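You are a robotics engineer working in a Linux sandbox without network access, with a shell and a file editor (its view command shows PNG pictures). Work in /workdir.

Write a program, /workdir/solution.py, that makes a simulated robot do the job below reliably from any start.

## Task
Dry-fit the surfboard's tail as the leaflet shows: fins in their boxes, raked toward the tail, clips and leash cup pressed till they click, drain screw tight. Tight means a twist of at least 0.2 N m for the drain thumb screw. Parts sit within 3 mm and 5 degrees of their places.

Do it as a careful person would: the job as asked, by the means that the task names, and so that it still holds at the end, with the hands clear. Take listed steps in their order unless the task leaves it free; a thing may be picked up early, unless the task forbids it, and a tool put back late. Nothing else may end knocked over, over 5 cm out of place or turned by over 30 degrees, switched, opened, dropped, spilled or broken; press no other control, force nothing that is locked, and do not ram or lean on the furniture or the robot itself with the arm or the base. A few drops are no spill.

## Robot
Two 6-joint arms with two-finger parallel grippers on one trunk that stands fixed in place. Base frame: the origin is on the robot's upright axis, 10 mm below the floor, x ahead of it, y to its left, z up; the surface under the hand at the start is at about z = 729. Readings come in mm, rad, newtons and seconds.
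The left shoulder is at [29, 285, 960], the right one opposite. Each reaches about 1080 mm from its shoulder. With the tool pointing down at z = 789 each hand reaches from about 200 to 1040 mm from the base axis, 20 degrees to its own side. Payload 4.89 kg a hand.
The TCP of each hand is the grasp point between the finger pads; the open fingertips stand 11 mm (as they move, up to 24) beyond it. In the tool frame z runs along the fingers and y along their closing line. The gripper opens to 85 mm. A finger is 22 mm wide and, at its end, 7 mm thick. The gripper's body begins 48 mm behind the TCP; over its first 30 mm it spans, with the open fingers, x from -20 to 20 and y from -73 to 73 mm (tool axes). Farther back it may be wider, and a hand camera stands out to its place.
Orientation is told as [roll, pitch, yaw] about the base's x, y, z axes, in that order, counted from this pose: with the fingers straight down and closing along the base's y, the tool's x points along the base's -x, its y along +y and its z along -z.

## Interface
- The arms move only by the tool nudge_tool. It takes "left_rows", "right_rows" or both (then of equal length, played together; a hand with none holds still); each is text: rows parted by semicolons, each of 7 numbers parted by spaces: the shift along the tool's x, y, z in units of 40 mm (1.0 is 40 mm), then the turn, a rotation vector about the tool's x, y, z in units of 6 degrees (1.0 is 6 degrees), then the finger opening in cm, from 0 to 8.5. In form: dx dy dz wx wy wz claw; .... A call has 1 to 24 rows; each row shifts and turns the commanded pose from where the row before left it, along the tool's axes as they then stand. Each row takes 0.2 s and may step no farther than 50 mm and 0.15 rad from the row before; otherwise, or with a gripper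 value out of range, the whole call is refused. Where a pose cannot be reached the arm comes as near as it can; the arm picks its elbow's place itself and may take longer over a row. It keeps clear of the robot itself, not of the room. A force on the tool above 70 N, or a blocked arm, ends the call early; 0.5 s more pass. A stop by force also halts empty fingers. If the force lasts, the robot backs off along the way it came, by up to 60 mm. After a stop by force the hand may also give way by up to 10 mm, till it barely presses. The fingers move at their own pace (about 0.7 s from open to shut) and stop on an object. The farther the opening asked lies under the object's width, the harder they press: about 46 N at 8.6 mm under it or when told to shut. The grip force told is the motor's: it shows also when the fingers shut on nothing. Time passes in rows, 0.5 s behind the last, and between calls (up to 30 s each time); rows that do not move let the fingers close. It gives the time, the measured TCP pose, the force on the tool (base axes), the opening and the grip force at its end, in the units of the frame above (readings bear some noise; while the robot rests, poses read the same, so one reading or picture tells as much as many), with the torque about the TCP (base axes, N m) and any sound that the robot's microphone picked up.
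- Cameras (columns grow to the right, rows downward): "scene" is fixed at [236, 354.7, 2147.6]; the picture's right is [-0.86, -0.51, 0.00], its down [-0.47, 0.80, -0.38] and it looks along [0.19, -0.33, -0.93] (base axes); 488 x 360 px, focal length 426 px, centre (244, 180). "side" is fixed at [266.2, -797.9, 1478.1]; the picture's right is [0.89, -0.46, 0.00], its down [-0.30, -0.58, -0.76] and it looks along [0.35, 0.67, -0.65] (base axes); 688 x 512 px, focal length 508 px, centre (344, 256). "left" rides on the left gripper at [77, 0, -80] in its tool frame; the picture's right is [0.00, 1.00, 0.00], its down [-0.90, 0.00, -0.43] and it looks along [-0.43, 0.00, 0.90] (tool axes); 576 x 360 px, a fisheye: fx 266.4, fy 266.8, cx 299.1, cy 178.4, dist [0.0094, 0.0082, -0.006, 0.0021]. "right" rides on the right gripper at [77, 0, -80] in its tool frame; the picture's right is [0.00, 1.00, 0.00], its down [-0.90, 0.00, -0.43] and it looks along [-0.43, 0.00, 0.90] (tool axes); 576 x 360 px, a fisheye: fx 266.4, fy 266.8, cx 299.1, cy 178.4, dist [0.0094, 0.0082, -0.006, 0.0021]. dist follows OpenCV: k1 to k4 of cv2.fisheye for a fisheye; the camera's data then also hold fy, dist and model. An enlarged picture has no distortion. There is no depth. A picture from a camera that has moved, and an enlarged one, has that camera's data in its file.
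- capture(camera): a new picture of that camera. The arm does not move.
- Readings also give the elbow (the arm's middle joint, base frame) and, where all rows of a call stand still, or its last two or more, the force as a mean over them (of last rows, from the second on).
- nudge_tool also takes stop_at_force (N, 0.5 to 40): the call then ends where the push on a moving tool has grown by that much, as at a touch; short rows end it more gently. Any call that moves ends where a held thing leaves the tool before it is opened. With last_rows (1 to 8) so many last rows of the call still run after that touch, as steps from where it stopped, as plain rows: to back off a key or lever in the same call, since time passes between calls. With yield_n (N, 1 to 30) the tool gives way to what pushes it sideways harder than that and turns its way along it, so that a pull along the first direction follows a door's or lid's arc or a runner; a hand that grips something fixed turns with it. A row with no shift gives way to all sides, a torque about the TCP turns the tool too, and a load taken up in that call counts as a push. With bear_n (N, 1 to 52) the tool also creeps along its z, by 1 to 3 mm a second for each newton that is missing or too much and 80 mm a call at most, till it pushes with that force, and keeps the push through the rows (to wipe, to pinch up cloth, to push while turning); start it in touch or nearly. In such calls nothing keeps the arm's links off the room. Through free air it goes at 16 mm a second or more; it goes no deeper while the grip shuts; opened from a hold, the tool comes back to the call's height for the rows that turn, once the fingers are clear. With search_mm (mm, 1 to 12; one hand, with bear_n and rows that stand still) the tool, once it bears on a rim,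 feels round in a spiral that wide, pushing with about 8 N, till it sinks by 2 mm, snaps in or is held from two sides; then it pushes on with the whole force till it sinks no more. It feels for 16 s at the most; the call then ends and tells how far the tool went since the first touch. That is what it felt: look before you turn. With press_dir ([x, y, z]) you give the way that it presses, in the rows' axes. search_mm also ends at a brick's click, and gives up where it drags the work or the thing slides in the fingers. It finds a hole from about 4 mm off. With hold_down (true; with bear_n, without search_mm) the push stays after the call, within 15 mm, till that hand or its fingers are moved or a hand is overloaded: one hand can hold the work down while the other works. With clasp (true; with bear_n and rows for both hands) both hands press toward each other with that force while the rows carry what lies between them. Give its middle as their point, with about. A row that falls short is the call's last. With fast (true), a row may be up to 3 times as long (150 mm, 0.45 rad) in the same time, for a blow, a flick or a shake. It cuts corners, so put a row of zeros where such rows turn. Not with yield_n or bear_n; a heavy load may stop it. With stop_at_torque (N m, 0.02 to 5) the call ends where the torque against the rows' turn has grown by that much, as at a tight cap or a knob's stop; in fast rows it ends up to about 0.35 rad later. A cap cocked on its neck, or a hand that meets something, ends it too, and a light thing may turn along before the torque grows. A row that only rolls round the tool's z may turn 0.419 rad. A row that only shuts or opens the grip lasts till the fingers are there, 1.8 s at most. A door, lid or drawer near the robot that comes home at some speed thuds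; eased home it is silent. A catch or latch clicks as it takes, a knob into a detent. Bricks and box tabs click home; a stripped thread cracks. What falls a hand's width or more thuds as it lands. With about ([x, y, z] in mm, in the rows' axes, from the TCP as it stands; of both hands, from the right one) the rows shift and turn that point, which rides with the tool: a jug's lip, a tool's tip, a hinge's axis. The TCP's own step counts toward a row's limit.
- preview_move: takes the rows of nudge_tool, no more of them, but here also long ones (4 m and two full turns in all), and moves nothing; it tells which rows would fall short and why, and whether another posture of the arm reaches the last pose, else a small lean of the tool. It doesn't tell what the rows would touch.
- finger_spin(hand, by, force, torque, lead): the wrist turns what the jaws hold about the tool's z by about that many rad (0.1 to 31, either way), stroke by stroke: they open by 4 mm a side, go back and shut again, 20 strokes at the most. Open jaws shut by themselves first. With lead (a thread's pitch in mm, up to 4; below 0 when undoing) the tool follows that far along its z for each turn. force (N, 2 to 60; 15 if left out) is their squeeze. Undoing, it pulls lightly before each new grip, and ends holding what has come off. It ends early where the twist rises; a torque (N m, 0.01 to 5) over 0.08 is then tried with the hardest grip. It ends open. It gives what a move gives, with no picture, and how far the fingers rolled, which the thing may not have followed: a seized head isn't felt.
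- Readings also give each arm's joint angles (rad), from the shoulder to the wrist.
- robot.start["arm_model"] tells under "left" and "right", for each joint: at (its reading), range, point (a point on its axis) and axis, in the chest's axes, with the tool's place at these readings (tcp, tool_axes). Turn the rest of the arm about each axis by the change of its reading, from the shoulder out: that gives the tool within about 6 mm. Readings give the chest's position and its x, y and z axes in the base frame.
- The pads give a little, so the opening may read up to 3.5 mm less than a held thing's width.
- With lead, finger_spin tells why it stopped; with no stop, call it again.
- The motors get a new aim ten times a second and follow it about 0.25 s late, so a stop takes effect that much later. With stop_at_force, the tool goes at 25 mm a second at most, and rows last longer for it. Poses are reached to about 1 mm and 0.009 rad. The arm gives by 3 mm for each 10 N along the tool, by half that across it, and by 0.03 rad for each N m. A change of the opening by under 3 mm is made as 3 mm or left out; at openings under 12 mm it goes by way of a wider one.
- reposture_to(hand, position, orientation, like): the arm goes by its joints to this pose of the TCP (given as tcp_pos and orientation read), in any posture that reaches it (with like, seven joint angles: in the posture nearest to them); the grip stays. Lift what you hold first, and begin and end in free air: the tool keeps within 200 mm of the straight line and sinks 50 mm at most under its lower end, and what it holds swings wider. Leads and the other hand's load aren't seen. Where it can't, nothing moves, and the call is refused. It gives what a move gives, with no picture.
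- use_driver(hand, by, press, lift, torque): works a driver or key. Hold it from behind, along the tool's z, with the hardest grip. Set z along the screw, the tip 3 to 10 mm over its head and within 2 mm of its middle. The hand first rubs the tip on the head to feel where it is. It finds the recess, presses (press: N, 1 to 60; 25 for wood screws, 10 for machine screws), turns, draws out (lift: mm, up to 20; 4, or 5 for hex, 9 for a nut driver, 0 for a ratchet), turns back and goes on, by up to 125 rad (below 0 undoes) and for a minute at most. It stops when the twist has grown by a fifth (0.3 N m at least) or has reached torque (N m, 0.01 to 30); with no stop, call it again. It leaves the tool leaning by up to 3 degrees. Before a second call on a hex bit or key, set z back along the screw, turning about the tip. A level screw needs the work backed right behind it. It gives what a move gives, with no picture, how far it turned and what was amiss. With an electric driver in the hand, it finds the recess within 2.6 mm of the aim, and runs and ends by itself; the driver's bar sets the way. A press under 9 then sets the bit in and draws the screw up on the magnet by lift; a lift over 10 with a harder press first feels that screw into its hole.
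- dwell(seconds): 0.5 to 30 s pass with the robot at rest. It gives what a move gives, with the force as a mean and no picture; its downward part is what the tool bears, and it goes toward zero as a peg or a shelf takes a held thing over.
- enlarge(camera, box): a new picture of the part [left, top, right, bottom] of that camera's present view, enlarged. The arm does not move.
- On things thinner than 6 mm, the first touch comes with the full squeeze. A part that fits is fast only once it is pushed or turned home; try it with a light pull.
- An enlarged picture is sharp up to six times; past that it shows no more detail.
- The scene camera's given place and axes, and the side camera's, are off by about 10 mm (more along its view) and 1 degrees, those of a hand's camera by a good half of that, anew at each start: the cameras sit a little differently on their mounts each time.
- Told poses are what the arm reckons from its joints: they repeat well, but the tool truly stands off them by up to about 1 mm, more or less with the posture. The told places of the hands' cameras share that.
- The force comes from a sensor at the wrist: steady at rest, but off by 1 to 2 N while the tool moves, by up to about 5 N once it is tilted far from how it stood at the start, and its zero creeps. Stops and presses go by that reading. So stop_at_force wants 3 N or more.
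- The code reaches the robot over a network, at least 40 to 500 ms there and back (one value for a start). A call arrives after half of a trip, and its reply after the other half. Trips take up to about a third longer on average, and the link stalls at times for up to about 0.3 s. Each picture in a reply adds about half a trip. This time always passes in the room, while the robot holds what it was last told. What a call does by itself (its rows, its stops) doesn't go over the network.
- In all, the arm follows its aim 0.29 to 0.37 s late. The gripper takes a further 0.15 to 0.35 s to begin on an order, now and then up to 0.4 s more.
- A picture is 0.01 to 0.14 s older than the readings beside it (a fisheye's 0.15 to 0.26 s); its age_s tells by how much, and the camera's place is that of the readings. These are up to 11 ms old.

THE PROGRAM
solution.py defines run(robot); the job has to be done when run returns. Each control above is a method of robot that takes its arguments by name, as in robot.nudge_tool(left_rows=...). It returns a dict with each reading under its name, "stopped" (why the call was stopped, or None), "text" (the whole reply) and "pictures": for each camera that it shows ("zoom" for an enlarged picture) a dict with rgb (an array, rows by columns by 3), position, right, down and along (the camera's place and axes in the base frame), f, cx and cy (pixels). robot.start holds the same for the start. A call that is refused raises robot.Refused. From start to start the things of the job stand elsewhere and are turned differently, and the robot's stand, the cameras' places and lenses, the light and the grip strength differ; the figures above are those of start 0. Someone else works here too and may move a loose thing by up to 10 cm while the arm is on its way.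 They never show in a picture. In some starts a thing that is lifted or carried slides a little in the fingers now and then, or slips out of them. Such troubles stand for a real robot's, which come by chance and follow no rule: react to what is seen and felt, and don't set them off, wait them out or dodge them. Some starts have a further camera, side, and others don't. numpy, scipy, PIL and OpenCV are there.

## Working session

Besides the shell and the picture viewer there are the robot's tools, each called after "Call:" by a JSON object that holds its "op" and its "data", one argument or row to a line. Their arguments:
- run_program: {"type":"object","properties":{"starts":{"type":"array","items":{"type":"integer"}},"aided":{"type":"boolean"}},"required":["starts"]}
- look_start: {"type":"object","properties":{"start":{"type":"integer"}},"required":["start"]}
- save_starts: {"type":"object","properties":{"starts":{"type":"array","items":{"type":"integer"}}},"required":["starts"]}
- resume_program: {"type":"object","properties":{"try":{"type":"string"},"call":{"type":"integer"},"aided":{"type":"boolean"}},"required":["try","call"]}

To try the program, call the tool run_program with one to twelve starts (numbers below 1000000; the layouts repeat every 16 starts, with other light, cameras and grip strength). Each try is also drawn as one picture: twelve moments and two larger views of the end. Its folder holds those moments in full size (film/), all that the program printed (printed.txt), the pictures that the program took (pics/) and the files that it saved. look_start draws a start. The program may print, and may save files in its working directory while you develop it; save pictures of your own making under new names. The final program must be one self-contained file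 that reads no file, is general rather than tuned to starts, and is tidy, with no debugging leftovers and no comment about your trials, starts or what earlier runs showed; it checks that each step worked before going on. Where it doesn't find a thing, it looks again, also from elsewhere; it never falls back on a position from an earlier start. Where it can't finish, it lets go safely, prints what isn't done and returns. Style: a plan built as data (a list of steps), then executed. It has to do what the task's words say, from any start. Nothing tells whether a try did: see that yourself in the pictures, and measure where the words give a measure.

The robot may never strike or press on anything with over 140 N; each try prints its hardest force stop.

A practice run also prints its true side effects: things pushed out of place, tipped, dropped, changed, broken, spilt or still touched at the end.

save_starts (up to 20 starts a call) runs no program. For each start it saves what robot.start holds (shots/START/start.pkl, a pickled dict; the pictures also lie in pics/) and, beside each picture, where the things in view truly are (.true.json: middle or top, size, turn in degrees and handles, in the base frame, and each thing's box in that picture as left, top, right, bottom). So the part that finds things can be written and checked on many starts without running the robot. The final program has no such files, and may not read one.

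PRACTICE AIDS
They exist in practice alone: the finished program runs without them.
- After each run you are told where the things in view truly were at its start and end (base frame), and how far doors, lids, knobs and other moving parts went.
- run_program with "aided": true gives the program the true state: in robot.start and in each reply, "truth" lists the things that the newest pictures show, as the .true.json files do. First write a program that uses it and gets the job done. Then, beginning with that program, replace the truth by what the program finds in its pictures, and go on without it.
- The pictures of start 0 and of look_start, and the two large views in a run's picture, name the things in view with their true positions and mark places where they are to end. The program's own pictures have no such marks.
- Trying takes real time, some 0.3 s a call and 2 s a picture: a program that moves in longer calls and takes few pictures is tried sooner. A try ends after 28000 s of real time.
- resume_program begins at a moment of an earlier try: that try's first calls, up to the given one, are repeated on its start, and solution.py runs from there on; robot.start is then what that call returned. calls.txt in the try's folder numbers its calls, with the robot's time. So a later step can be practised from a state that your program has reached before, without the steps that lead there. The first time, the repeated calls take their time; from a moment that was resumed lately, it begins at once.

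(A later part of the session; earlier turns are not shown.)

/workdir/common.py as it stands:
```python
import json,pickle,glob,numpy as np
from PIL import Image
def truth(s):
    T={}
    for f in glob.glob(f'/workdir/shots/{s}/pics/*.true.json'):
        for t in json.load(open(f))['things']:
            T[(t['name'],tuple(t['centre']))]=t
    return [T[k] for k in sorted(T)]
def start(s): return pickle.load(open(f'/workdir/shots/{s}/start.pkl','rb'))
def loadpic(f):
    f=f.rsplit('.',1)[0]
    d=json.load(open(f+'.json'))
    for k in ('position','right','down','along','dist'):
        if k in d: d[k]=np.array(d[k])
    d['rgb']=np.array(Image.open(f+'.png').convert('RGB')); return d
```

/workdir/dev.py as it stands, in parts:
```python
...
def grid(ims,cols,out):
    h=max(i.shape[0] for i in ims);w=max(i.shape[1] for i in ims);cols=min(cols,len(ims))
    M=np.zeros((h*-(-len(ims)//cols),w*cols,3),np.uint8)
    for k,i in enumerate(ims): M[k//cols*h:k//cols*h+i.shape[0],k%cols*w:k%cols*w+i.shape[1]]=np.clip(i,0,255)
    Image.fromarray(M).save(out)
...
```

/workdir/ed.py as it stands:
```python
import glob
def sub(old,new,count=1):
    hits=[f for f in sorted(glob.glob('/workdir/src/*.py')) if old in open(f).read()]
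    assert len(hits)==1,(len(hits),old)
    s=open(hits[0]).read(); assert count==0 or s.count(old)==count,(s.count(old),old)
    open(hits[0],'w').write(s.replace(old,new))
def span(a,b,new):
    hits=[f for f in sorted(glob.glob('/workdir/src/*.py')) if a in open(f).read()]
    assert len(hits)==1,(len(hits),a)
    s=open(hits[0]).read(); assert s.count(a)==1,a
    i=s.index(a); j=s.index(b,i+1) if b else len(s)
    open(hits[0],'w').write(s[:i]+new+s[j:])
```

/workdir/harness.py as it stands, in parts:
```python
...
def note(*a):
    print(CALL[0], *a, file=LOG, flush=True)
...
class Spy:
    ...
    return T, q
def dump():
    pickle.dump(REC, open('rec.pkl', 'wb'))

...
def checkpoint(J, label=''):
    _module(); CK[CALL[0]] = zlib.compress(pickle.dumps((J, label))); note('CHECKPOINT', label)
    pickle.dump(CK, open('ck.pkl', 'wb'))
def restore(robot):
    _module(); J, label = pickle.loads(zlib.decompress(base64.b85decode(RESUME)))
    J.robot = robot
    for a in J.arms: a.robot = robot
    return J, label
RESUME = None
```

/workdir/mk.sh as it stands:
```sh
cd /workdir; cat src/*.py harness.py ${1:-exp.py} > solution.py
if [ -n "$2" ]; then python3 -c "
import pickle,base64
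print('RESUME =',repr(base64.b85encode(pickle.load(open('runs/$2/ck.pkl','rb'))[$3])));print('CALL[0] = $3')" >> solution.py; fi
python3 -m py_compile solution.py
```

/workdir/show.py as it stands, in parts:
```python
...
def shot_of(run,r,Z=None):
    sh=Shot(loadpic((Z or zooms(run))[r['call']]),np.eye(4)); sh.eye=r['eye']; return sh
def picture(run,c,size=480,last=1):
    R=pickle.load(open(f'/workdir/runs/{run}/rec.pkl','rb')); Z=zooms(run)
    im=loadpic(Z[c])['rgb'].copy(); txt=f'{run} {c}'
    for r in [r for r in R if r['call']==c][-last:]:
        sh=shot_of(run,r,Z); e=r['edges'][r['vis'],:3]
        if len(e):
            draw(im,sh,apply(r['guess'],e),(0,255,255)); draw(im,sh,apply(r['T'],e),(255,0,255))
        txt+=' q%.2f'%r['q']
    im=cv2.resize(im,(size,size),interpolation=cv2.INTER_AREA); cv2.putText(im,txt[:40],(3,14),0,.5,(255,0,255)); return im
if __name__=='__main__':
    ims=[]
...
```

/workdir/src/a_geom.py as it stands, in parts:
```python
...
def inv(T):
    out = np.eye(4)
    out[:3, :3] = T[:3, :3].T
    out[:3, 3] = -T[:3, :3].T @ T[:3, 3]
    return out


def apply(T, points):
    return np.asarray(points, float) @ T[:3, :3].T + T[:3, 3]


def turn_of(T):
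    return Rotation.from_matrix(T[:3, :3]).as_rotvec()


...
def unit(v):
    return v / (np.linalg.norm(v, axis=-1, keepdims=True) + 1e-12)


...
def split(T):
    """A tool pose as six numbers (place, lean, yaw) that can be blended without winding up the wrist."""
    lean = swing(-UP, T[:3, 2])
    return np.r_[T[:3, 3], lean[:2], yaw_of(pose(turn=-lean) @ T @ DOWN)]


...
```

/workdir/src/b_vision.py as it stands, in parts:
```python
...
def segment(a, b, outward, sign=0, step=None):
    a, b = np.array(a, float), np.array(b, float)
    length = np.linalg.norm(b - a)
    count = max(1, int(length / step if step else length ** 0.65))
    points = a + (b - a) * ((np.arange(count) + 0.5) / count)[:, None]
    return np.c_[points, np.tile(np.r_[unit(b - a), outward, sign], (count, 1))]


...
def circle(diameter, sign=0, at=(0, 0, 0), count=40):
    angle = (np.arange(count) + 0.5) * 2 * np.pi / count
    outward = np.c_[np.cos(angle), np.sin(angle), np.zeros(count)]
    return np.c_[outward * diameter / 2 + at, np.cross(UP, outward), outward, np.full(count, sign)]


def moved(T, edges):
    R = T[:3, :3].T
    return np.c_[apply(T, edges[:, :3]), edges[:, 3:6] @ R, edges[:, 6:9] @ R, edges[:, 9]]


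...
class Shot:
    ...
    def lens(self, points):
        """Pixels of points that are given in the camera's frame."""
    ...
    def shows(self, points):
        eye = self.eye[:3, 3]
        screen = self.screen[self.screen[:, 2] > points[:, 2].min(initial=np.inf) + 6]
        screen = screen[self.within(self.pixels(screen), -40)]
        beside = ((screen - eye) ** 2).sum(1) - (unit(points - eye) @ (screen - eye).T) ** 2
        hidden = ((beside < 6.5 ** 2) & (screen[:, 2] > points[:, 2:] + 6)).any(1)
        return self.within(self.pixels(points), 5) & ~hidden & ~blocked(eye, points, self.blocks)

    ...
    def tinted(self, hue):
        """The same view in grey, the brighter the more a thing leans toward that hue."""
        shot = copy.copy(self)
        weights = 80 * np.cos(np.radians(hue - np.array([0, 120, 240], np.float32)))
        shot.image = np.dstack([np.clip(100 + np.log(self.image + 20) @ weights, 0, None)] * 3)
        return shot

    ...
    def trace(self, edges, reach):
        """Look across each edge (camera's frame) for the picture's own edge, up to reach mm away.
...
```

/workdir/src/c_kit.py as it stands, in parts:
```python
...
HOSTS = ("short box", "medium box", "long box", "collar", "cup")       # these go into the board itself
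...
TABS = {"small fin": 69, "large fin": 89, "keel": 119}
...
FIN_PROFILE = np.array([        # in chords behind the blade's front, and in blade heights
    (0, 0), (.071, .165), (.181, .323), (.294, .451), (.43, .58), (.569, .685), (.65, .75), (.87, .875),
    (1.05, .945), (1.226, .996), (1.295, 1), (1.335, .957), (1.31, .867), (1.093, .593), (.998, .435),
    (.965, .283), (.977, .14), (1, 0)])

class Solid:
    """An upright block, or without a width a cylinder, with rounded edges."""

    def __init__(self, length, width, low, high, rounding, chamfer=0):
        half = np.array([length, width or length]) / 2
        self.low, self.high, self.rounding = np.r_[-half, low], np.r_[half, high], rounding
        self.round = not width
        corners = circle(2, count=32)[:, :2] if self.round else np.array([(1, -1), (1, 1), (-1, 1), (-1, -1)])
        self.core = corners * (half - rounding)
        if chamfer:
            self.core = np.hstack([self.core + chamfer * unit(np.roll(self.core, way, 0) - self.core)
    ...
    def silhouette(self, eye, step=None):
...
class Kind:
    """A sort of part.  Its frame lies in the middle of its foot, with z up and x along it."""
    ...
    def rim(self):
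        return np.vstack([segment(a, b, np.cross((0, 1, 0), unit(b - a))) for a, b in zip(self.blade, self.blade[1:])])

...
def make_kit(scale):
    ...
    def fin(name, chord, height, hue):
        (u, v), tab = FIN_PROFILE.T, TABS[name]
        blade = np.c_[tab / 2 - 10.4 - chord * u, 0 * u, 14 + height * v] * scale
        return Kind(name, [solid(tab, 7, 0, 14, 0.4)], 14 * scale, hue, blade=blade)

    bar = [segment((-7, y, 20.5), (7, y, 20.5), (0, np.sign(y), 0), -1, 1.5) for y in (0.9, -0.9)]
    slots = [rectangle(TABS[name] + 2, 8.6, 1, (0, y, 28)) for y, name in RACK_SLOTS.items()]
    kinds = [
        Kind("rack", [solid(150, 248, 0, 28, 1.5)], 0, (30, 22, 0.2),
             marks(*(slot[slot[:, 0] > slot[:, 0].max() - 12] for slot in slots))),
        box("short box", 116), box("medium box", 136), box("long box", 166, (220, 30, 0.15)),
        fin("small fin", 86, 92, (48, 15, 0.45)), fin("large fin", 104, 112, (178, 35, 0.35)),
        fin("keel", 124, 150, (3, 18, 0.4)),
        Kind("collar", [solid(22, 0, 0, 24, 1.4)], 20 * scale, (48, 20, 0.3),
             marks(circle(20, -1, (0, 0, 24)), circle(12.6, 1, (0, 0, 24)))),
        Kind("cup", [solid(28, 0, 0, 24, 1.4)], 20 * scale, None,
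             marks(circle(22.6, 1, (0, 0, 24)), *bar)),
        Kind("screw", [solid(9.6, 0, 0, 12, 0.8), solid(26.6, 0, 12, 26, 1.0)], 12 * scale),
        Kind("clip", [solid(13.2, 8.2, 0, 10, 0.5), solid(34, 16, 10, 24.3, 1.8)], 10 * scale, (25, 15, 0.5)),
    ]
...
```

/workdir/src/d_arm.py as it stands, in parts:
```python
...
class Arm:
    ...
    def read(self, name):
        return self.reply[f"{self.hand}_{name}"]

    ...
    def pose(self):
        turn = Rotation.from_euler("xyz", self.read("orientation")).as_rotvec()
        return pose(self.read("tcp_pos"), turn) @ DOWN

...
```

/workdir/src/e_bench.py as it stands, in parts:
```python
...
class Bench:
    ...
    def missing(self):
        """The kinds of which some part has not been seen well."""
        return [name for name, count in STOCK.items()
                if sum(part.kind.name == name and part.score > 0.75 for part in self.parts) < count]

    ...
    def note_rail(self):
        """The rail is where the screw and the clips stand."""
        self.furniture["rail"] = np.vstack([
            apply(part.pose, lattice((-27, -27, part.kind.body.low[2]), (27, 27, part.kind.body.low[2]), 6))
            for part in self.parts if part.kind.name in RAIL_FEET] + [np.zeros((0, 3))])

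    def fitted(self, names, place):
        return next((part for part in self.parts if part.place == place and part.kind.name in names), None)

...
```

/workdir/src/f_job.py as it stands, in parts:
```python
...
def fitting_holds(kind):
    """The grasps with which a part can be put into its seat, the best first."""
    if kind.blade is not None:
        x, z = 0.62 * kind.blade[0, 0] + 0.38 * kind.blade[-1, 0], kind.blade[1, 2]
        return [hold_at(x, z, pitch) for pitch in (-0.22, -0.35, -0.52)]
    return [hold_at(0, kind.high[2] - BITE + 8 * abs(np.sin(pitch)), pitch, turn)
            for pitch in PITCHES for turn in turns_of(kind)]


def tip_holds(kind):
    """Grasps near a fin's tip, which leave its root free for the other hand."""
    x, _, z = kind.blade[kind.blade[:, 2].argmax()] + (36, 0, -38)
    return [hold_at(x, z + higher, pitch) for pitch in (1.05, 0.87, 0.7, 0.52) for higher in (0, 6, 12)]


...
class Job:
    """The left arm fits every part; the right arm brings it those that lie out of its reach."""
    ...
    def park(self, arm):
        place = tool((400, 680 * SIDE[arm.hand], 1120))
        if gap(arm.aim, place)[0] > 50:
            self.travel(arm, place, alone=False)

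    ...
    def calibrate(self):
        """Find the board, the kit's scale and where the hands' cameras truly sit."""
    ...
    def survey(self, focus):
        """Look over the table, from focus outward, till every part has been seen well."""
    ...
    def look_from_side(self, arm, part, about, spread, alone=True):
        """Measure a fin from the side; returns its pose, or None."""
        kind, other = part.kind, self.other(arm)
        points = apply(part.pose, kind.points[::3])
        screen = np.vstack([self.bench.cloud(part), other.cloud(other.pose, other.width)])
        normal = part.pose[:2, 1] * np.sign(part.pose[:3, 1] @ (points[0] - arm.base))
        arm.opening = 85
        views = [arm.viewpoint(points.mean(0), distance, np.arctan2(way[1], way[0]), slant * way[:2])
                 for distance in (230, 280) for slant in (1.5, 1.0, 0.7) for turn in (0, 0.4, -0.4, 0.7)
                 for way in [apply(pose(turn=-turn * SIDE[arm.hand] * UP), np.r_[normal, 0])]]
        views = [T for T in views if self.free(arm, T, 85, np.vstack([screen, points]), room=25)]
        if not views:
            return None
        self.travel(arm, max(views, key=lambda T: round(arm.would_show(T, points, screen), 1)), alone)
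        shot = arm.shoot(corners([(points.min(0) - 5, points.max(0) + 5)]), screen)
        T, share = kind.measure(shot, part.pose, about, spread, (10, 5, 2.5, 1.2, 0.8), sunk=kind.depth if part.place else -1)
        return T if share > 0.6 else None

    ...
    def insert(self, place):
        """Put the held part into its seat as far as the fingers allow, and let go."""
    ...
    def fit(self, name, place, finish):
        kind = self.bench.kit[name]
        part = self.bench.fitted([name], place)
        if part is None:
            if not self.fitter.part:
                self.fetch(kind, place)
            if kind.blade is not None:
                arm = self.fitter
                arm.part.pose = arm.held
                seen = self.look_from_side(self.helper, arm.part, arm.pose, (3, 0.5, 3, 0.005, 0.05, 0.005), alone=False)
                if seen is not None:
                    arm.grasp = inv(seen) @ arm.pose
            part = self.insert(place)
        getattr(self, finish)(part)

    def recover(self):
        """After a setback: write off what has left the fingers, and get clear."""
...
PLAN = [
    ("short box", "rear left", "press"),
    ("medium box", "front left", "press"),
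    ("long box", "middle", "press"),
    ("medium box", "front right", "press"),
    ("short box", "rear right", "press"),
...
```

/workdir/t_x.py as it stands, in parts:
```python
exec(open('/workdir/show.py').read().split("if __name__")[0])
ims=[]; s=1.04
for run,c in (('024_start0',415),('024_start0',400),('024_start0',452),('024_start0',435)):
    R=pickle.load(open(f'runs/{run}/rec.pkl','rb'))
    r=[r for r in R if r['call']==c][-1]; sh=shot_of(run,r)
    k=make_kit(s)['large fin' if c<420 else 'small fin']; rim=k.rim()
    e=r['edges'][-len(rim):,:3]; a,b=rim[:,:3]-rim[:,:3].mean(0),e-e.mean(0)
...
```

```bash
cd /workdir && cat > t_fin.py <<'EOF'
exec(open('/workdir/show.py').read().split("if __name__")[0])
s=1.04; K=make_kit(s)
V={'keel':[('023_start0',342,1),('022_start0',340,1),('023_start0',325,0),('022_start0',325,0)],
   'large fin':[('023_start0',380,1),('024_start0',415,1),('023_start0',362,0),('023_start0',399,0),('024_start0',400,0)],
   'small fin':[('024_start0',452,1),('024_start0',487,1),('024_start0',435,0),('024_start0',472,0)]}
import matplotlib; matplotlib.use('Agg'); import matplotlib.pyplot as plt
fig,ax=plt.subplots(1,3,figsize=(19,7.5)); OUT={}
for a,(name,views) in zip(ax,V.items()):
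    k=K[name]; rim=k.rim(); a.plot(*k.blade[:,::2].T/s,'k.-',lw=.6); OUT[name]=[]
    t=TABS[name]/2; a.plot([-t,t,t,-t,-t],[0,0,14,14,0],'k',lw=.6)
    for run,c,seated in views:
        R=pickle.load(open(f'runs/{run}/rec.pkl','rb')); r=[r for r in R if r['call']==c][-1]; sh=shot_of(run,r)
        e=r['edges'][-len(rim):,:3]; p,q=rim[:,:3]-rim[:,:3].mean(0),e-e.mean(0)
        Rm=Rotation.align_vectors(q,p)[0]; M=pose(e.mean(0)-Rm.apply(rim[:,:3].mean(0)),Rm.as_rotvec())
        P=(r['guess'] if seated else r['T'])@M
        ed=np.vstack([segment(p,q,np.cross((0,1,0),unit(q-p)),-1,1.5) for p,q in zip(k.blade,k.blade[1:])])
        if not seated:
            tab=k.body.silhouette(apply(inv(P),sh.eye[:3,3]),1.2); tab[:,9]=-1; ed=np.vstack([ed,tab])
        ed=ed[sh.shows(apply(P,ed[:,:3]))]
        cam=moved(inv(sh.eye)@P,ed); f,at,ac,z=sh.tinted(k.hue[0]).trace(cam,6)
        d=((at-sh.lens(cam[:,:3]))*ac).sum(1)/((sh.lens(cam[:,:3]+cam[:,6:9])-sh.lens(cam[:,:3]))*ac).sum(1)
        pts=(ed[:,:3]+d[:,None]*ed[:,6:9])[f]/s; a.plot(*pts[:,::2].T,'.',ms=2.5,label=f'{run[:3]} {c} {seated} eye {apply(inv(P),sh.eye[:3,3]).round()}'); OUT[name].append((pts,seated))
    a.set_aspect('equal'); a.legend(fontsize=7); a.grid()
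plt.tight_layout(); plt.savefig('v/m.png',dpi=85); pickle.dump(OUT,open('v/fin.pkl','wb'))
EOF
python3 t_fin.py
```

```text
Traceback (most recent call last):
  File "/workdir/t_fin.py", line 6, in <module>
    import matplotlib; matplotlib.use('Agg'); import matplotlib.pyplot as plt
    ^^^^^^^^^^^^^^^^^
ModuleNotFoundError: No module named 'matplotlib'
```

```bash
cd /workdir && python3 - <<'EOF'
s=open('t_fin.py').read()
s=s.replace("import matplotlib; matplotlib.use('Agg'); import matplotlib.pyplot as plt\n","""class Ax:
    def __init__(s): s.im=np.full((720,760,3),255,np.uint8); s.n=0
    def px(s,x,y): return np.c_[(np.array(x)+125)*4,700-np.array(y)*4].round().astype(np.int32)
    def plot(s,x,y,st,**k):
        if st[0]=='k': cv2.polylines(s.im,[s.px(x,y)],False,(0,0,0),1,cv2.LINE_AA); return
        c=[(255,0,0),(255,140,0),(0,160,0),(0,0,255),(0,190,190)][s.n]; s.n+=1
        for p in s.px(x,y): cv2.circle(s.im,tuple(map(int,p)),2,c,-1)
        cv2.putText(s.im,k['label'],(380,20*s.n),0,.5,c)
""").replace("fig,ax=plt.subplots(1,3,figsize=(19,7.5))","ax=[Ax() for _ in range(3)]").replace("    a.set_aspect('equal'); a.legend(fontsize=7); a.grid()\n","").replace("plt.tight_layout(); plt.savefig('v/m.png',dpi=85)","grid([a.im for a in ax],3,'v/m.png')")
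open('t_fin.py','w').write(s)
EOF
python3 t_fin.py
```

```text
(no output)
```

View /workdir/v/m.png

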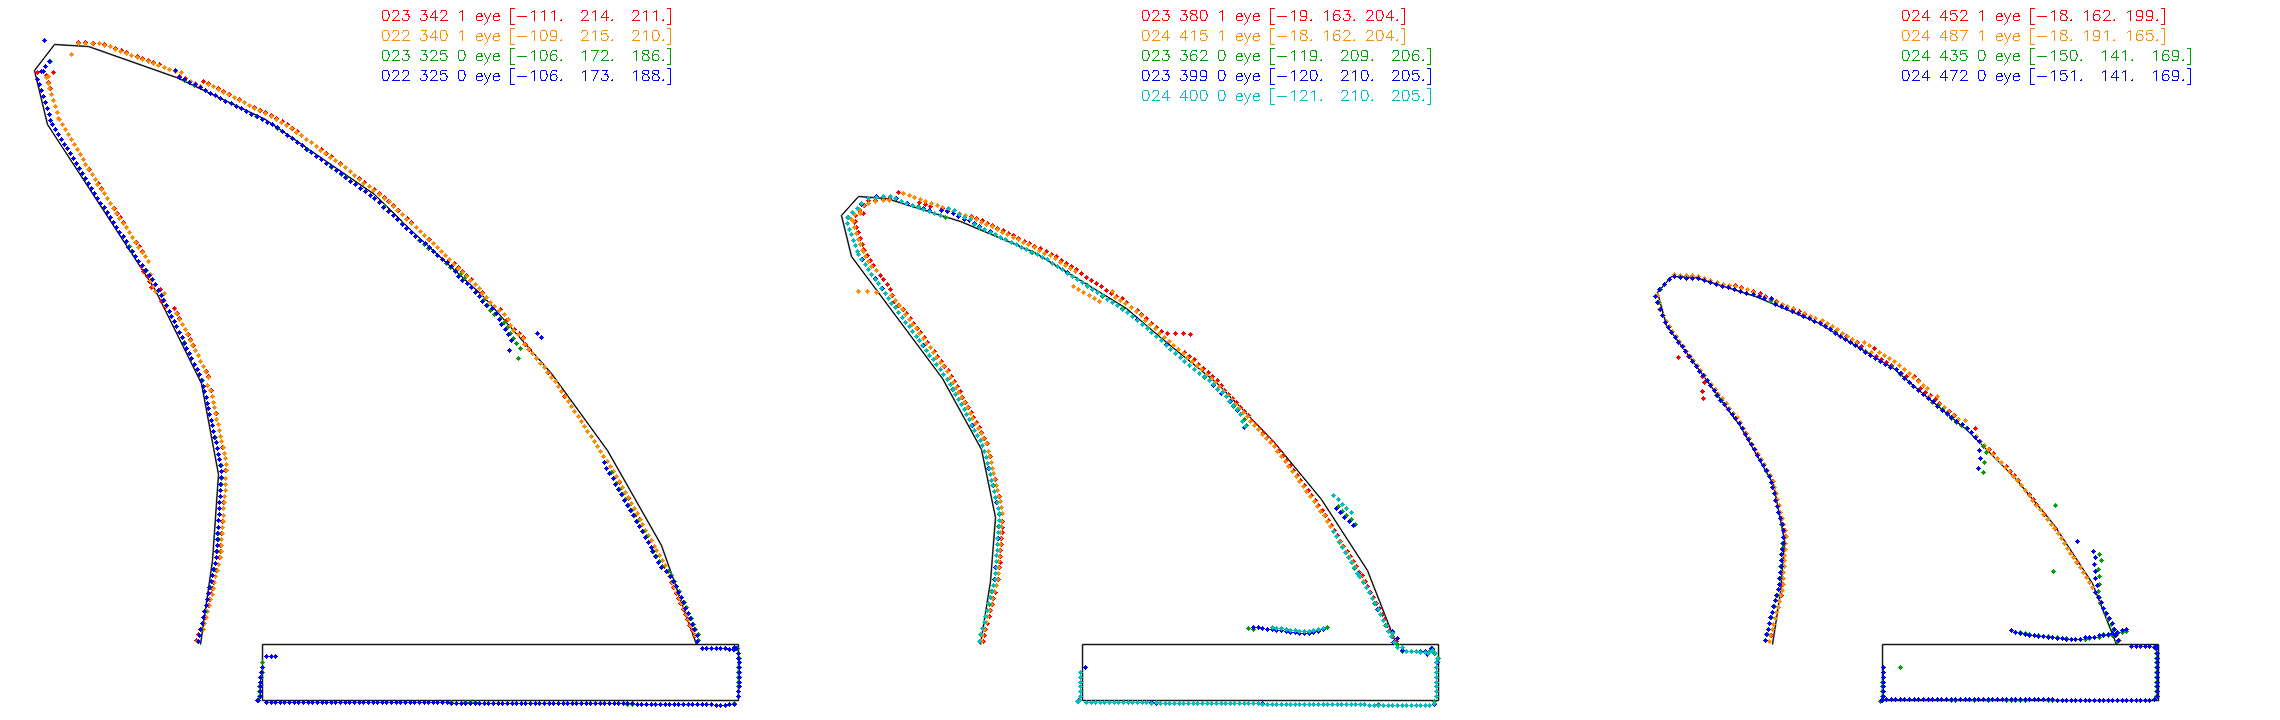

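```bash
cd /workdir && cat > t_fin2.py <<'EOF'
exec(open('/workdir/dev.py').read())
OUT=pickle.load(open('v/fin.pkl','rb')); D={'keel':(124,150),'large fin':(104,112),'small fin':(86,92)}
P0=FIN_PROFILE.copy(); P0=np.insert(P0,13,(1.2,.73),0); n=len(P0); nv=sum(map(len,OUT.values()))
def dist(p,poly):
    a,b=poly[:-1],poly[1:]; t=np.clip(((p[:,None]-a)*(b-a)).sum(2)/((b-a)**2).sum(1),0,1); return np.linalg.norm(p[:,None]-a-t[...,None]*(b-a),axis=2).min(1)
def res(x,show=0):
    P=P0+x[:2*n].reshape(-1,2)/100; r=[x[:2*n]*.15,10*x[:2],10*x[2*n-2:2*n]]; j=2*n+9
    for i,(name,views) in enumerate(OUT.items()):
        dc,dh,sh=x[2*n+3*i:2*n+3*i+3]; t=TABS[name]/2; r.append([dc*.3,dh*1,sh*(.01 if i<2 else 5)])
        poly=np.c_[t-10.4-(D[name][0]+dc)*P[:,0]+sh*P[:,1],14+(D[name][1]+dh)*P[:,1]]; tab=np.array([(t-10,14),(t,14),(t,0),(-t,0),(-t,14)])
        for pts,seated in views:
            a,b,c=x[j:j+3]; j+=3; r.append(np.array([a,b,c])*(3 if seated else .05))
            p=pts[:,::2]; p=p+(a,b)+c/100*np.c_[p[:,1],-p[:,0]]; d=np.minimum(dist(p,poly),dist(p,tab)); r.append(d/np.sqrt(1+(d/.7)**2))
            if show: print(name,seated,np.array([a,b,c]),np.median(d).round(2),(d<.6).mean().round(2))
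    if show: print([tuple(p) for p in P.round(3).tolist()],x[2*n:2*n+9])
    return np.concatenate(r)
res(least_squares(res,np.zeros(2*n+9+3*nv),max_nfev=60).x,1)
EOF
python3 t_fin2.py
```

```text
keel 1 [-0.15 -0.08 -0.64] 0.09 0.93
keel 1 [-0.26 -0.03 -0.54] 0.08 0.94
keel 0 [ 0.49  0.73 -0.02] 0.11 0.94
keel 0 [ 0.6   0.73 -0.08] 0.1 0.91
large fin 1 [ 0.05 -0.09 -0.72] 0.18 0.91
large fin 1 [ 0.28  0.13 -0.7 ] 0.18 0.86
large fin 0 [ 0.79  0.91 -0.51] 0.11 0.89
large fin 0 [ 0.78  0.91 -0.54] 0.14 0.88
large fin 0 [ 0.73  0.9  -0.48] 0.13 0.89
small fin 1 [-0.52 -0.45  0.14] 0.24 0.93
small fin 1 [-0.5  -0.41 -0.01] 0.15 0.9
small fin 0 [ 0.17 -0.06 -0.19] 0.11 0.83
small fin 0 [ 0.14 -0.11 -0.15] 0.14 0.81
[(-0.0, 0.0), (0.06, 0.125), (0.17, 0.292), (0.289, 0.44), (0.429, 0.585), (0.564, 0.691), (0.633, 0.745), (0.834, 0.867), (1.018, 0.945), (1.209, 0.999), (1.265, 0.998), (1.315, 0.951), (1.286, 0.873), (1.195, 0.748), (1.074, 0.597), (0.986, 0.446), (0.948, 0.296), (0.96, 0.146), (1.0, 0.0)] [ 0.5  -0.06 -0.68 -0.2   0.17 -1.04  1.83 -0.1   0.02]
```

```bash
cd /workdir && cp -r src bak/src_0915 && sed -i 's/(86,92)}/(88,92)}/; s/r.append(\[dc\*.3,dh\*1,sh\*(.01 if i<2 else 5)\])/r.append([dc*30,dh*30,sh*30])/' t_fin2.py && python3 t_fin2.py
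```

```text
keel 1 [ 0.08 -0.21 -0.42] 0.08 0.93
keel 1 [-0.03 -0.16 -0.31] 0.07 0.93
keel 0 [0.83 0.69 0.11] 0.12 0.9
keel 0 [0.93 0.7  0.05] 0.13 0.9
large fin 1 [ 0.02 -0.01 -0.74] 0.22 0.87
large fin 1 [ 0.2   0.22 -0.67] 0.25 0.84
large fin 0 [ 0.77  0.92 -0.5 ] 0.12 0.88
large fin 0 [ 0.76  0.92 -0.52] 0.14 0.88
large fin 0 [ 0.73  0.91 -0.46] 0.12 0.89
small fin 1 [-0.68 -0.36 -0.07] 0.2 0.93
small fin 1 [-0.68 -0.28 -0.25] 0.1 0.91
small fin 0 [-0.08 -0.02 -0.36] 0.16 0.82
small fin 0 [-0.08 -0.06 -0.35] 0.18 0.82
[(-0.0, 0.0), (0.06, 0.127), (0.169, 0.289), (0.291, 0.44), (0.432, 0.584), (0.565, 0.689), (0.636, 0.745), (0.839, 0.867), (1.02, 0.945), (1.214, 0.998), (1.27, 0.998), (1.321, 0.953), (1.291, 0.872), (1.197, 0.747), (1.077, 0.597), (0.989, 0.446), (0.95, 0.296), (0.961, 0.148), (1.0, 0.0)] [ 0.01  0.   -0.   -0.01  0.   -0.   -0.01 -0.    0.01]
```

```bash
cd /workdir && python3 - <<'EOF'
from ed import *
span("    (0, 0), (.071, .165)","\n\nclass Solid","""    (0, 0), (.06, .127), (.169, .289), (.291, .44), (.432, .584), (.636, .745), (.839, .867), (1.02, .945),
    (1.214, .998), (1.27, 1), (1.321, .953), (1.291, .872), (1.197, .747), (1.077, .597), (.989, .446),
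    (.95, .296), (.961, .148), (1, 0)])
""")
sub('fin("small fin", 86,','fin("small fin", 88,')
sub("0.38 * kind.blade[-1, 0], kind.blade[1, 2]","0.38 * kind.blade[-1, 0], 0.835 * kind.depth + 0.165 * kind.high[2]")
sub("kind.blade[kind.blade[:, 2].argmax()] + (36, 0, -38)","kind.blade[kind.blade[:, 2].argmax()] + (34, 0, -38)")
sub("""                if seen is not None:
                    arm.grasp = inv(seen) @ arm.pose
""","""                if seen is not None:
                    slide = inv(arm.pose) @ seen @ arm.grasp
                    arm.grasp = arm.grasp @ inv(pose(slide[:3, 3] * (1, 0, 1), turn_of(slide) * (0, 1, 0)))
""")
sub("return T if share > 0.6 else None","return T if share > 0.5 else None")
EOF
cat > exp.py <<'EOF'

STOP = 99
def run(robot):
    try:
        if RESUME: J, first = restore(Spy(robot))
        else:
            J = Job(Spy(robot)); first = 0
            J.calibrate(); J.survey(apply(J.bench.board, (-350, 100, 0))); J.bench.note_rail()
            note('STOCK', J.bench.scale, J.bench.missing(), ['%s %.2f %.0f %.0f' % (p.kind.name, p.score, *p.pose[:2, 3]) for p in J.bench.parts])
        for i, step in list(enumerate(PLAN))[first:STOP]:
            if step[0] not in HOSTS and not J.bench.fitted(HOSTS, step[1]): continue
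            for k in range(3):
                checkpoint(J, i); note('STEP', i, step)
                try: J.fit(*step); break
                except Setback as e:
                    print(CALL[0], i, str(e)[:110]); note('SETBACK', e)
                    if 'stand right' in str(e) or 'was found' in str(e): break
                    J.recover()
            if any(a.part for a in J.arms): return dump()
        for a in J.arms: J.park(a)
    except Exception: traceback.print_exc(-3)
    dump()
EOF
sh mk.sh
```

```text
(no output)
```

Call:
{"op": "run_program", "data": {
  "starts": [1,3,4,5]
}}

```text
start 1: the program ran to its end; ended at 1255 s after 576 calls; force stops 0; side effects: none; picture: runs/025_start1/film.png
truly, at the start (base frame, mm): long fin box middle [738.0, -63.0, 722.0], turned -93.0 degrees; keel fin middle [871.0, -329.0, 804.0], turned 104.0 degrees; short fin box middle [614.0, -121.0, 722.0], turned -94.0 degrees; small side fin middle [673.0, -378.0, 776.0], turned 104.0 degrees; short fin box middle [849.0, -85.0, 722.0], turned -86.0 degrees; small side fin middle [722.0, -366.0, 776.0], turned 104.0 degrees; medium fin box middle [791.0, -50.0, 722.0], turned -91.0 degrees; large side fin middle [772.0, -355.0, 786.0], turned 104.0 degrees; medium fin box middle [681.0, -20.0, 722.0], turned -98.0 degrees; large side fin middle [821.0, -343.0, 786.0], turned 104.0 degrees; drain collar middle [599.0, 6.0, 722.0], turned -61.0 degrees; lock clip middle [487.0, -374.0, 732.0], turned -98.0 degrees; lock clip middle [493.0, -326.0, 732.0], turned -98.0 degrees; lock clip middle [499.0, -277.0, 732.0], turned -98.0 degrees; lock clip middle [506.0, -228.0, 732.0], turned -98.0 degrees; lock clip middle [512.0, -180.0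, 732.0], turned -98.0 degrees
truly, at the end (base frame, mm): long fin box middle [689.0, 233.0, 781.0], turned -91.0 degrees; keel fin middle [689.0, 206.0, 860.0], turned 89.0 degrees; short fin box middle [580.0, 220.0, 781.0], turned -91.0 degrees; small side fin middle [580.0, 192.0, 832.0], turned 89.0 degrees; short fin box middle [796.0, 217.0, 781.0], turned -91.0 degrees; small side fin middle [796.0, 190.0, 832.0], turned 89.0 degrees; medium fin box middle [852.0, 368.0, 781.0], turned -91.0 degrees; large side fin middle [529.0, 345.0, 842.0], turned 90.0 degrees; medium fin box middle [529.0, 373.0, 781.0], turned -91.0 degrees; large side fin middle [852.0, 340.0, 842.0], turned 89.0 degrees; drain collar middle [692.0, 410.0, 781.0], turned 2.0 degrees; lock clip middle [690.0, 303.0, 795.0], turned -91.0 degrees; lock clip middle [797.0, 262.0, 795.0], turned 90.0 degrees; lock clip middle [581.0, 265.0, 795.0], turned -91.0 degrees; lock clip middle [853.0, 423.0, 795.0], turned -91.0 degrees; lock clip middle [530.0, 428.0, 795.0], turned -91.0 degrees
203 6 the fingers did not close on the cup
205 6 the cup is not where it was

start 3: the program ran to its end; ended at 428 s after 213 calls; force stops 0; side effects: tail leash is still touched; picture: runs/025_start3/film.png
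truly, at the start (base frame, mm): long fin box middle [724.0, 12.0, 724.0], turned -91.0 degrees; keel fin middle [852.0, -210.0, 810.0], turned 101.0 degrees; short fin box middle [563.0, 4.0, 724.0], turned -79.0 degrees; small side fin middle [641.0, -250.0, 780.0], turned 101.0 degrees; short fin box middle [837.0, 15.0, 724.0], turned -81.0 degrees; small side fin middle [694.0, -240.0, 780.0], turned 101.0 degrees; medium fin box middle [785.0, 25.0, 724.0], turned -83.0 degrees; large side fin middle [747.0, -231.0, 790.0], turned 101.0 degrees; medium fin box middle [660.0, -30.0, 724.0], turned -85.0 degrees; large side fin middle [800.0, -221.0, 790.0], turned 101.0 degrees; drain collar middle [458.0, 240.0, 724.0], turned -69.0 degrees; lock clip middle [523.0, -268.0, 734.0], turned -82.0 degrees; lock clip middle [516.0, -216.0, 734.0], turned -82.0 degrees; lock clip middle [508.0, -165.0, 734.0], turned -82.0 degrees; lock clip middle [500.0, -114.0, 734.0], turned -82.0 degrees; lock clip middle [493.0, -63.0, 734.0], turned -82.0 degrees
truly, at the end (base frame, mm): long fin box middle [640.0, 341.0, 786.0], turned -83.0 degrees; keel fin middle [852.0, -210.0, 810.0], turned 101.0 degrees; short fin box middle [529.0, 313.0, 786.0], turned -84.0 degrees; small side fin middle [641.0, -250.0, 780.0], turned 101.0 degrees; short fin box middle [754.0, 338.0, 786.0], turned -84.0 degrees; small side fin middle [694.0, -240.0, 780.0], turned 101.0 degrees; medium fin box middle [793.0, 504.0, 786.0], turned -84.0 degrees; large side fin middle [747.0, -231.0, 790.0], turned 101.0 degrees; medium fin box middle [454.0, 465.0, 786.0], turned -84.0 degrees; large side fin middle [800.0, -221.0, 790.0], turned 101.0 degrees; drain collar middle [619.0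, 526.0, 786.0], turned 60.0 degrees; lock clip middle [523.0, -268.0, 734.0], turned -82.0 degrees; lock clip middle [516.0, -216.0, 734.0], turned -82.0 degrees; lock clip middle [508.0, -165.0, 734.0], turned -82.0 degrees; lock clip middle [500.0, -114.0, 734.0], turned -82.0 degrees; lock clip middle [493.0, -63.0, 734.0], turned -82.0 degrees
41 0 the short box is not where it was
171 5 the collar is not where it was
206 6 the cup has shifted in the fingers
209 6 the cup has shifted in the fingers
212 6 the cup has shifted in the fingers

start 4: the program ran to its end; ended at 377 s after 206 calls; force stops 0; side effects: tail leash is still touched; picture: runs/025_start4/film.png
truly, at the start (base frame, mm): long fin box middle [741.0, 55.0, 732.0], turned -78.0 degrees; keel fin middle [828.0, -173.0, 811.0], turned 110.0 degrees; short fin box middle [584.0, -9.0, 732.0], turned -82.0 degrees; small side fin middle [643.0, -240.0, 783.0], turned 110.0 degrees; short fin box middle [857.0, 41.0, 732.0], turned -100.0 degrees; small side fin middle [689.0, -224.0, 783.0], turned 110.0 degrees; medium fin box middle [795.0, 47.0, 732.0], turned -83.0 degrees; large side fin middle [736.0, -208.0, 793.0], turned 110.0 degrees; medium fin box middle [659.0, 66.0, 732.0], turned -74.0 degrees; large side fin middle [782.0, -191.0, 793.0], turned 110.0 degrees; drain collar middle [491.0, 236.0, 732.0], turned -56.0 degrees; lock clip middle [517.0, -217.0, 741.0], turned -91.0 degrees; lock clip middle [517.0, -169.0, 741.0], turned -91.0 degrees; lock clip middle [518.0, -122.0, 741.0], turned -91.0 degrees; lock clip middle [518.0, -75.0, 741.0], turned -91.0 degrees; lock clip middle [519.0, -27.0, 741.0], turned -91.0 degrees
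truly, at the end (base frame, mm): long fin box middle [648.0, 364.0, 789.0], turned -83.0 degrees; keel fin middle [828.0, -173.0, 811.0], turned 110.0 degrees; short fin box middle [547.0, 336.0, 789.0], turned -83.0 degrees; small side fin middle [643.0, -240.0, 783.0], turned 110.0 degrees; short fin box middle [753.0, 363.0, 789.0], turned -83.0 degrees; small side fin middle [689.0, -224.0, 783.0], turned 110.0 degrees; medium fin box middle [787.0, 514.0, 789.0], turned -83.0 degrees; large side fin middle [736.0, -208.0, 793.0], turned 110.0 degrees; medium fin box middle [477.0, 475.0, 789.0], turned -83.0 degrees; large side fin middle [782.0, -191.0, 793.0], turned 110.0 degrees; drain collar middle [627.0, 533.0, 789.0], turned -105.0 degrees; lock clip middle [517.0, -217.0, 741.0], turned -91.0 degrees; lock clip middle [517.0, -169.0, 741.0], turned -91.0 degrees; lock clip middle [518.0, -122.0, 741.0], turned -91.0 degrees; lock clip middle [518.0, -75.0, 741.0], turned -91.0 degrees; lock clip middle [519.0, -27.0, 741.0], turned -91.0 degrees
199 6 the cup has shifted in the fingers
202 6 the cup has shifted in the fingers
205 6 the cup has shifted in the fingers

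start 5: the program ran to its end; ended at 222 s after 104 calls; force stops 0; side effects: tail box0 is still touched; picture: runs/025_start5/film.png
truly, at the start (base frame, mm): long fin box middle [740.0, 2.0, 734.0], turned -91.0 degrees; keel fin middle [803.0, -270.0, 812.0], turned 97.0 degrees; short fin box middle [559.0, -26.0, 734.0], turned -103.0 degrees; small side fin middle [609.0, -294.0, 785.0], turned 97.0 degrees; short fin box middle [844.0, -81.0, 734.0], turned -94.0 degrees; small side fin middle [657.0, -289.0, 785.0], turned 97.0 degrees; medium fin box middle [783.0, -77.0, 734.0], turned -91.0 degrees; large side fin middle [706.0, -284.0, 794.0], turned 97.0 degrees; medium fin box middle [664.0, -50.0, 734.0], turned -100.0 degrees; large side fin middle [755.0, -278.0, 794.0], turned 97.0 degrees; drain collar middle [445.0, 186.0, 734.0], turned -97.0 degrees; lock clip middle [446.0, -341.0, 743.0], turned -95.0 degrees; lock clip middle [451.0, -294.0, 743.0], turned -95.0 degrees; lock clip middle [455.0, -247.0, 743.0], turned -95.0 degrees; lock clip middle [459.0, -200.0, 743.0], turned -95.0 degrees; lock clip middle [463.0, -153.0, 743.0], turned -95.0 degrees
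truly, at the end (base frame, mm): long fin box middle [731.0, 255.0, 833.0], turned -91.0 degrees; keel fin middle [803.0, -270.0, 812.0], turned 97.0 degrees; short fin box middle [579.0, 245.0, 790.0], turned -91.0 degrees; small side fin middle [609.0, -294.0, 785.0], turned 97.0 degrees; short fin box middle [844.0, -81.0, 734.0], turned -94.0 degrees; small side fin middle [657.0, -289.0, 785.0], turned 97.0 degrees; medium fin box middle [783.0, -77.0, 734.0], turned -91.0 degrees; large side fin middle [706.0, -284.0, 794.0], turned 97.0 degrees; medium fin box middle [530.0, 392.0, 790.0], turned -91.0 degrees; large side fin middle [755.0, -278.0, 794.0], turned 97.0 degrees; drain collar middle [445.0, 186.0, 734.0], turned -97.0 degrees; lock clip middle [446.0, -341.0, 743.0], turned -95.0 degrees; lock clip middle [451.0, -294.0, 743.0], turned -95.0 degrees; lock clip middle [455.0, -247.0, 743.0], turned -95.0 degrees; lock clip middle [459.0, -200.0, 743.0], turned -95.0 degrees; lock clip middle [463.0, -153.0, 743.0], turned -95.0 degrees
97 2 the long box has shifted in the fingers
100 2 the long box has shifted in the fingers
103 2 the long box has shifted in the fingers
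```

```bash
cd /workdir; python3 show.py 025_start3 206 025_start4 199 025_start5 97 025_start3 41 171 025_start1 205; for s in 1 3 4 5; do echo $s $(grep -o "fit look_in_hand [0-9.]*" runs/025_start$s/log.txt | cut -d' ' -f3); done
```

```text
1 1.00 1.00 1.00 0.94 1.00 1.00 1.00 1.00 1.00 1.00 0.84 1.00 0.91 0.71 1.00 1.00 0.96 0.96 1.00 1.00 1.00 1.00 1.00 1.00 1.00 1.00 1.00 1.00 1.00 1.00 1.00
3 0.98 1.00 1.00 0.98 1.00 1.00 0.97 0.98 0.95 1.00 0.78 0.48 0.44 0.44 0.44
4 0.98 1.00 1.00 1.00 1.00 1.00 0.98 0.98 1.00 1.00 0.79 0.78 0.60 0.50 0.50
5 1.00 0.98 0.99 1.00 0.34 0.32 0.32
```

View /workdir/v/m.png

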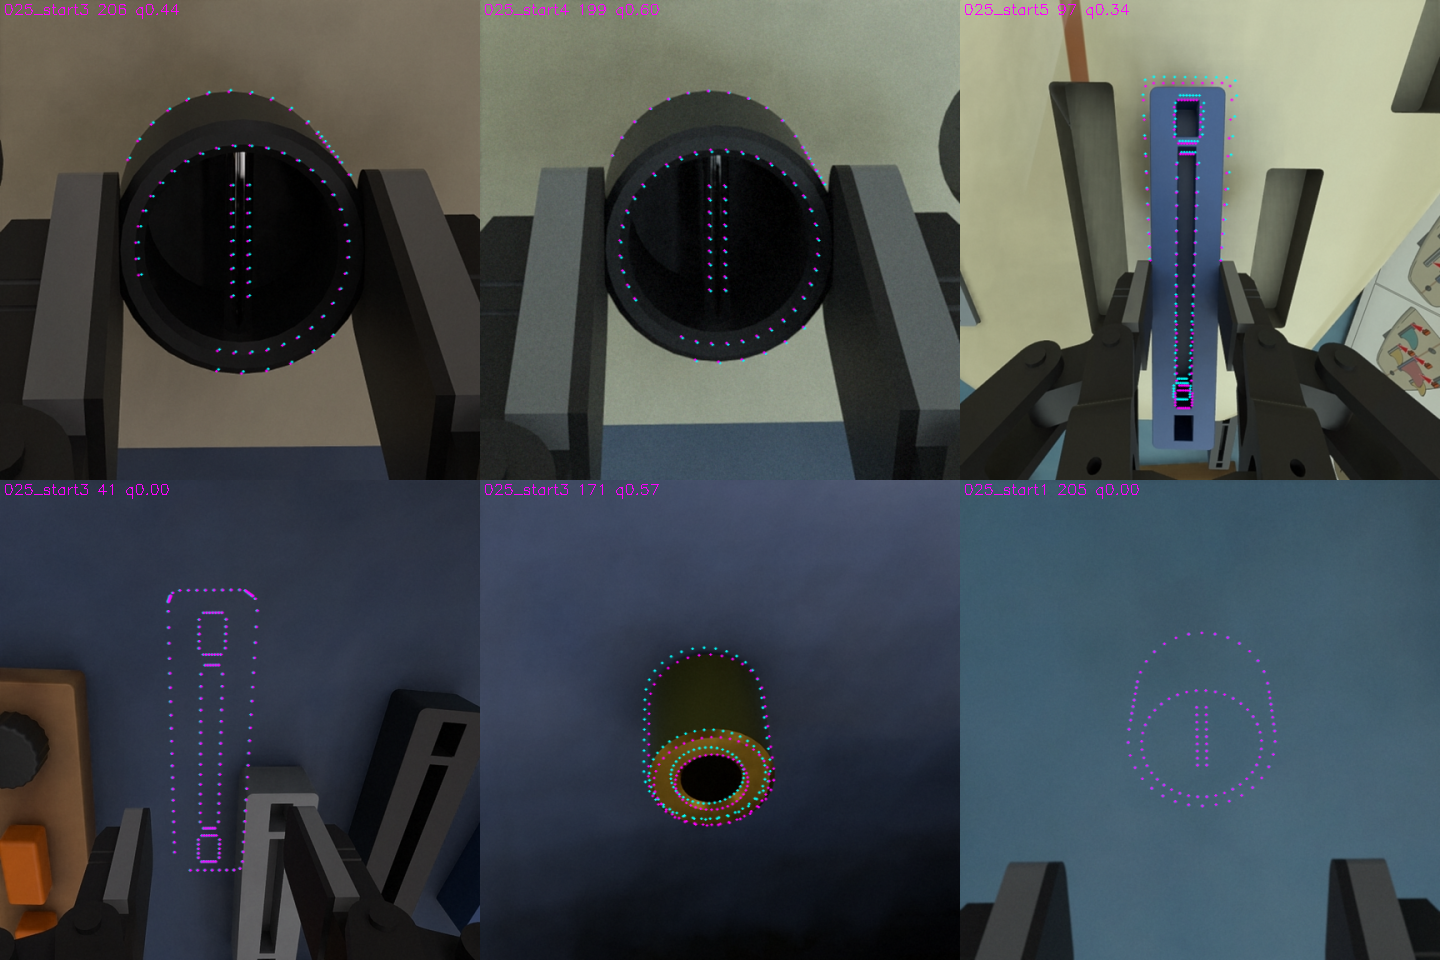

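```bash
cd /workdir && python3 - <<'EOF'
s=open('harness.py').read()
s=s.replace("def dump():","""_measure = Kind.measure
def measure(self, shot, T, *a, **k):
    n = len(REC); out = _measure(self, shot, T, *a, **k)
    REC[n].update(kind=self.name, part0=T, part=out[0], blocks=shot.blocks)
    return out
Kind.measure = measure
def dump():""")
open('harness.py','w').write(s)
EOF
for s in 1 3 4; do grep "STOCK" runs/025_start$s/log.txt | cut -c1-400; awk '/STEP 5/,/STEP 8/' runs/025_start$s/log.txt | grep "fit\|STEP"; done
```

```text
31 STOCK 0.9839899045282283 [] ['short box 0.99 614 -121', 'collar 0.94 598 6', 'cup 0.96 531 12', 'screw 1.00 519 -126', 'clip 1.00 511 -180', 'clip 1.00 505 -229', 'clip 1.00 499 -278', 'clip 1.00 493 -327', 'short box 0.99 848 -84', 'medium box 0.97 680 -20', 'medium box 1.00 790 -49', 'long box 1.00 737 -63', 'small fin 1.00 665 -351', 'small fin 1.00 714 -339', 'large fin 1.00 764 -326', 'lar
169 STEP 5 ('collar', 'drain', 'press')
171   fit look_at 0.86 [1.03 -0.35 0.27 | -0 -0 178]
177   fit look_in_hand 0.84 [0.80 0.11 -0.03 | 2 13 -0]
178   fit sight_seat 1.00 [-0.49 -0.52 0.04 | -0 0 0]
188   fit look_in_hand 1.00 [-0.01 0.09 -0.30 | 0 -1 0]
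196 STEP 6 ('cup', 'leash', 'click')
198   fit look_at 0.88 [1.30 0.05 0.42 | -1 -1 5]
203 STEP 6 ('cup', 'leash', 'click')
205   fit look_at 0.00 [0.00 0.00 0.00 | 0 0 0]
205 STEP 6 ('cup', 'leash', 'click')
209   fit look_at 0.92 [0.22 -0.20 0.49 | -1 -0 -25]
215   fit look_in_hand 0.91 [-0.44 -0.12 -0.62 | 4 1 0]
216   fit sight_seat 1.00 [0.36 0.25 0.36 | -0 0 0]
223   fit look_in_hand 0.71 [-0.77 0.21 -0.95 | -0 -68 5]
232 STEP 7 ('screw', 'drain', 'tighten')
234   fit look_at 0.95 [0.38 0.93 0.38 | -0 1 190]
240   fit look_in_hand 1.00 [-0.34 0.29 -0.25 | 0 -18 0]
241   fit sight_seat 1.00 [-0.38 -0.91 -0.05 | 0 -0 0]
247   fit look_in_hand 1.00 [0.93 0.07 -0.43 | 0 -31 -0]
255 STEP 8 ('keel', 'middle', 'inspect')
37 STOCK 1.0328933432383338 [] ['short box 1.00 563 3', 'long box 0.96 724 13', 'clip 1.00 492 -64', 'clip 1.00 500 -116', 'clip 1.00 508 -167', 'clip 1.00 516 -218', 'small fin 1.00 636 -222', 'small fin 1.00 689 -212', 'large fin 1.00 741 -202', 'large fin 1.00 794 -192', 'keel 1.00 847 -181', 'screw 1.00 484 -7', 'clip 1.00 523 -268', 'collar 0.85 456 238', 'cup 0.94 499 150', 'rack 1.00 741 -2
168 STEP 5 ('collar', 'drain', 'press')
171   fit look_at 0.57 [1.28 1.06 0.10 | -2 3 -45]
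171 STEP 5 ('collar', 'drain', 'press')
176   fit look_at 0.72 [-0.13 -0.05 0.23 | -0 0 -501]
183   fit look_in_hand 0.78 [-0.30 -0.03 -0.24 | 4 0 4]
184   fit sight_seat 1.00 [-0.18 -1.86 0.41 | 0 0 0]
189   fit look_in_hand 0.48 [0.23 0.11 0.17 | 0 -6 0]
197 STEP 6 ('cup', 'leash', 'click')
200   fit look_at 0.98 [-0.27 0.22 0.27 | -1 0 -2]
206   fit look_in_hand 0.44 [0.38 -0.29 -0.64 | -1 -13 -1]
207 STEP 6 ('cup', 'leash', 'click')
209   fit look_in_hand 0.44 [0.28 -0.21 -0.68 | -1 -13 -1]
210 STEP 6 ('cup', 'leash', 'click')
212   fit look_in_hand 0.44 [0.28 -0.21 -0.67 | -1 -13 -1]
42 STOCK 0.9457576923873742 [] ['short box 1.00 584 -9', 'medium box 0.97 795 48', 'medium box 0.99 659 66', 'screw 1.00 520 24', 'clip 1.00 519 -27', 'clip 1.00 518 -75', 'clip 1.00 518 -123', 'clip 1.00 517 -170', 'clip 1.00 517 -218', 'small fin 1.00 634 -215', 'small fin 1.00 680 -199', 'large fin 1.00 726 -182', 'large fin 1.00 773 -165', 'keel 1.00 819 -148', 'rack 0.88 726 -182', 'collar 1.
167 STEP 5 ('collar', 'drain', 'press')
169   fit look_at 0.89 [-0.37 -0.00 -0.04 | -1 2 202]
175   fit look_in_hand 0.79 [-0.08 -0.38 0.38 | -2 -0 1]
176   fit sight_seat 1.00 [0.28 -0.36 0.08 | -0 0 0]
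183   fit look_in_hand 0.78 [0.24 0.21 0.04 | 0 2 -0]
191 STEP 6 ('cup', 'leash', 'click')
193   fit look_at 1.00 [-0.05 0.49 0.27 | -1 -1 -19]
199   fit look_in_hand 0.60 [0.10 -0.15 0.13 | -3 -9 -1]
200 STEP 6 ('cup', 'leash', 'click')
202   fit look_in_hand 0.50 [0.08 -0.24 0.17 | -2 -10 -1]
203 STEP 6 ('cup', 'leash', 'click')
205   fit look_in_hand 0.50 [0.10 -0.23 0.15 | -2 -9 -1]
```

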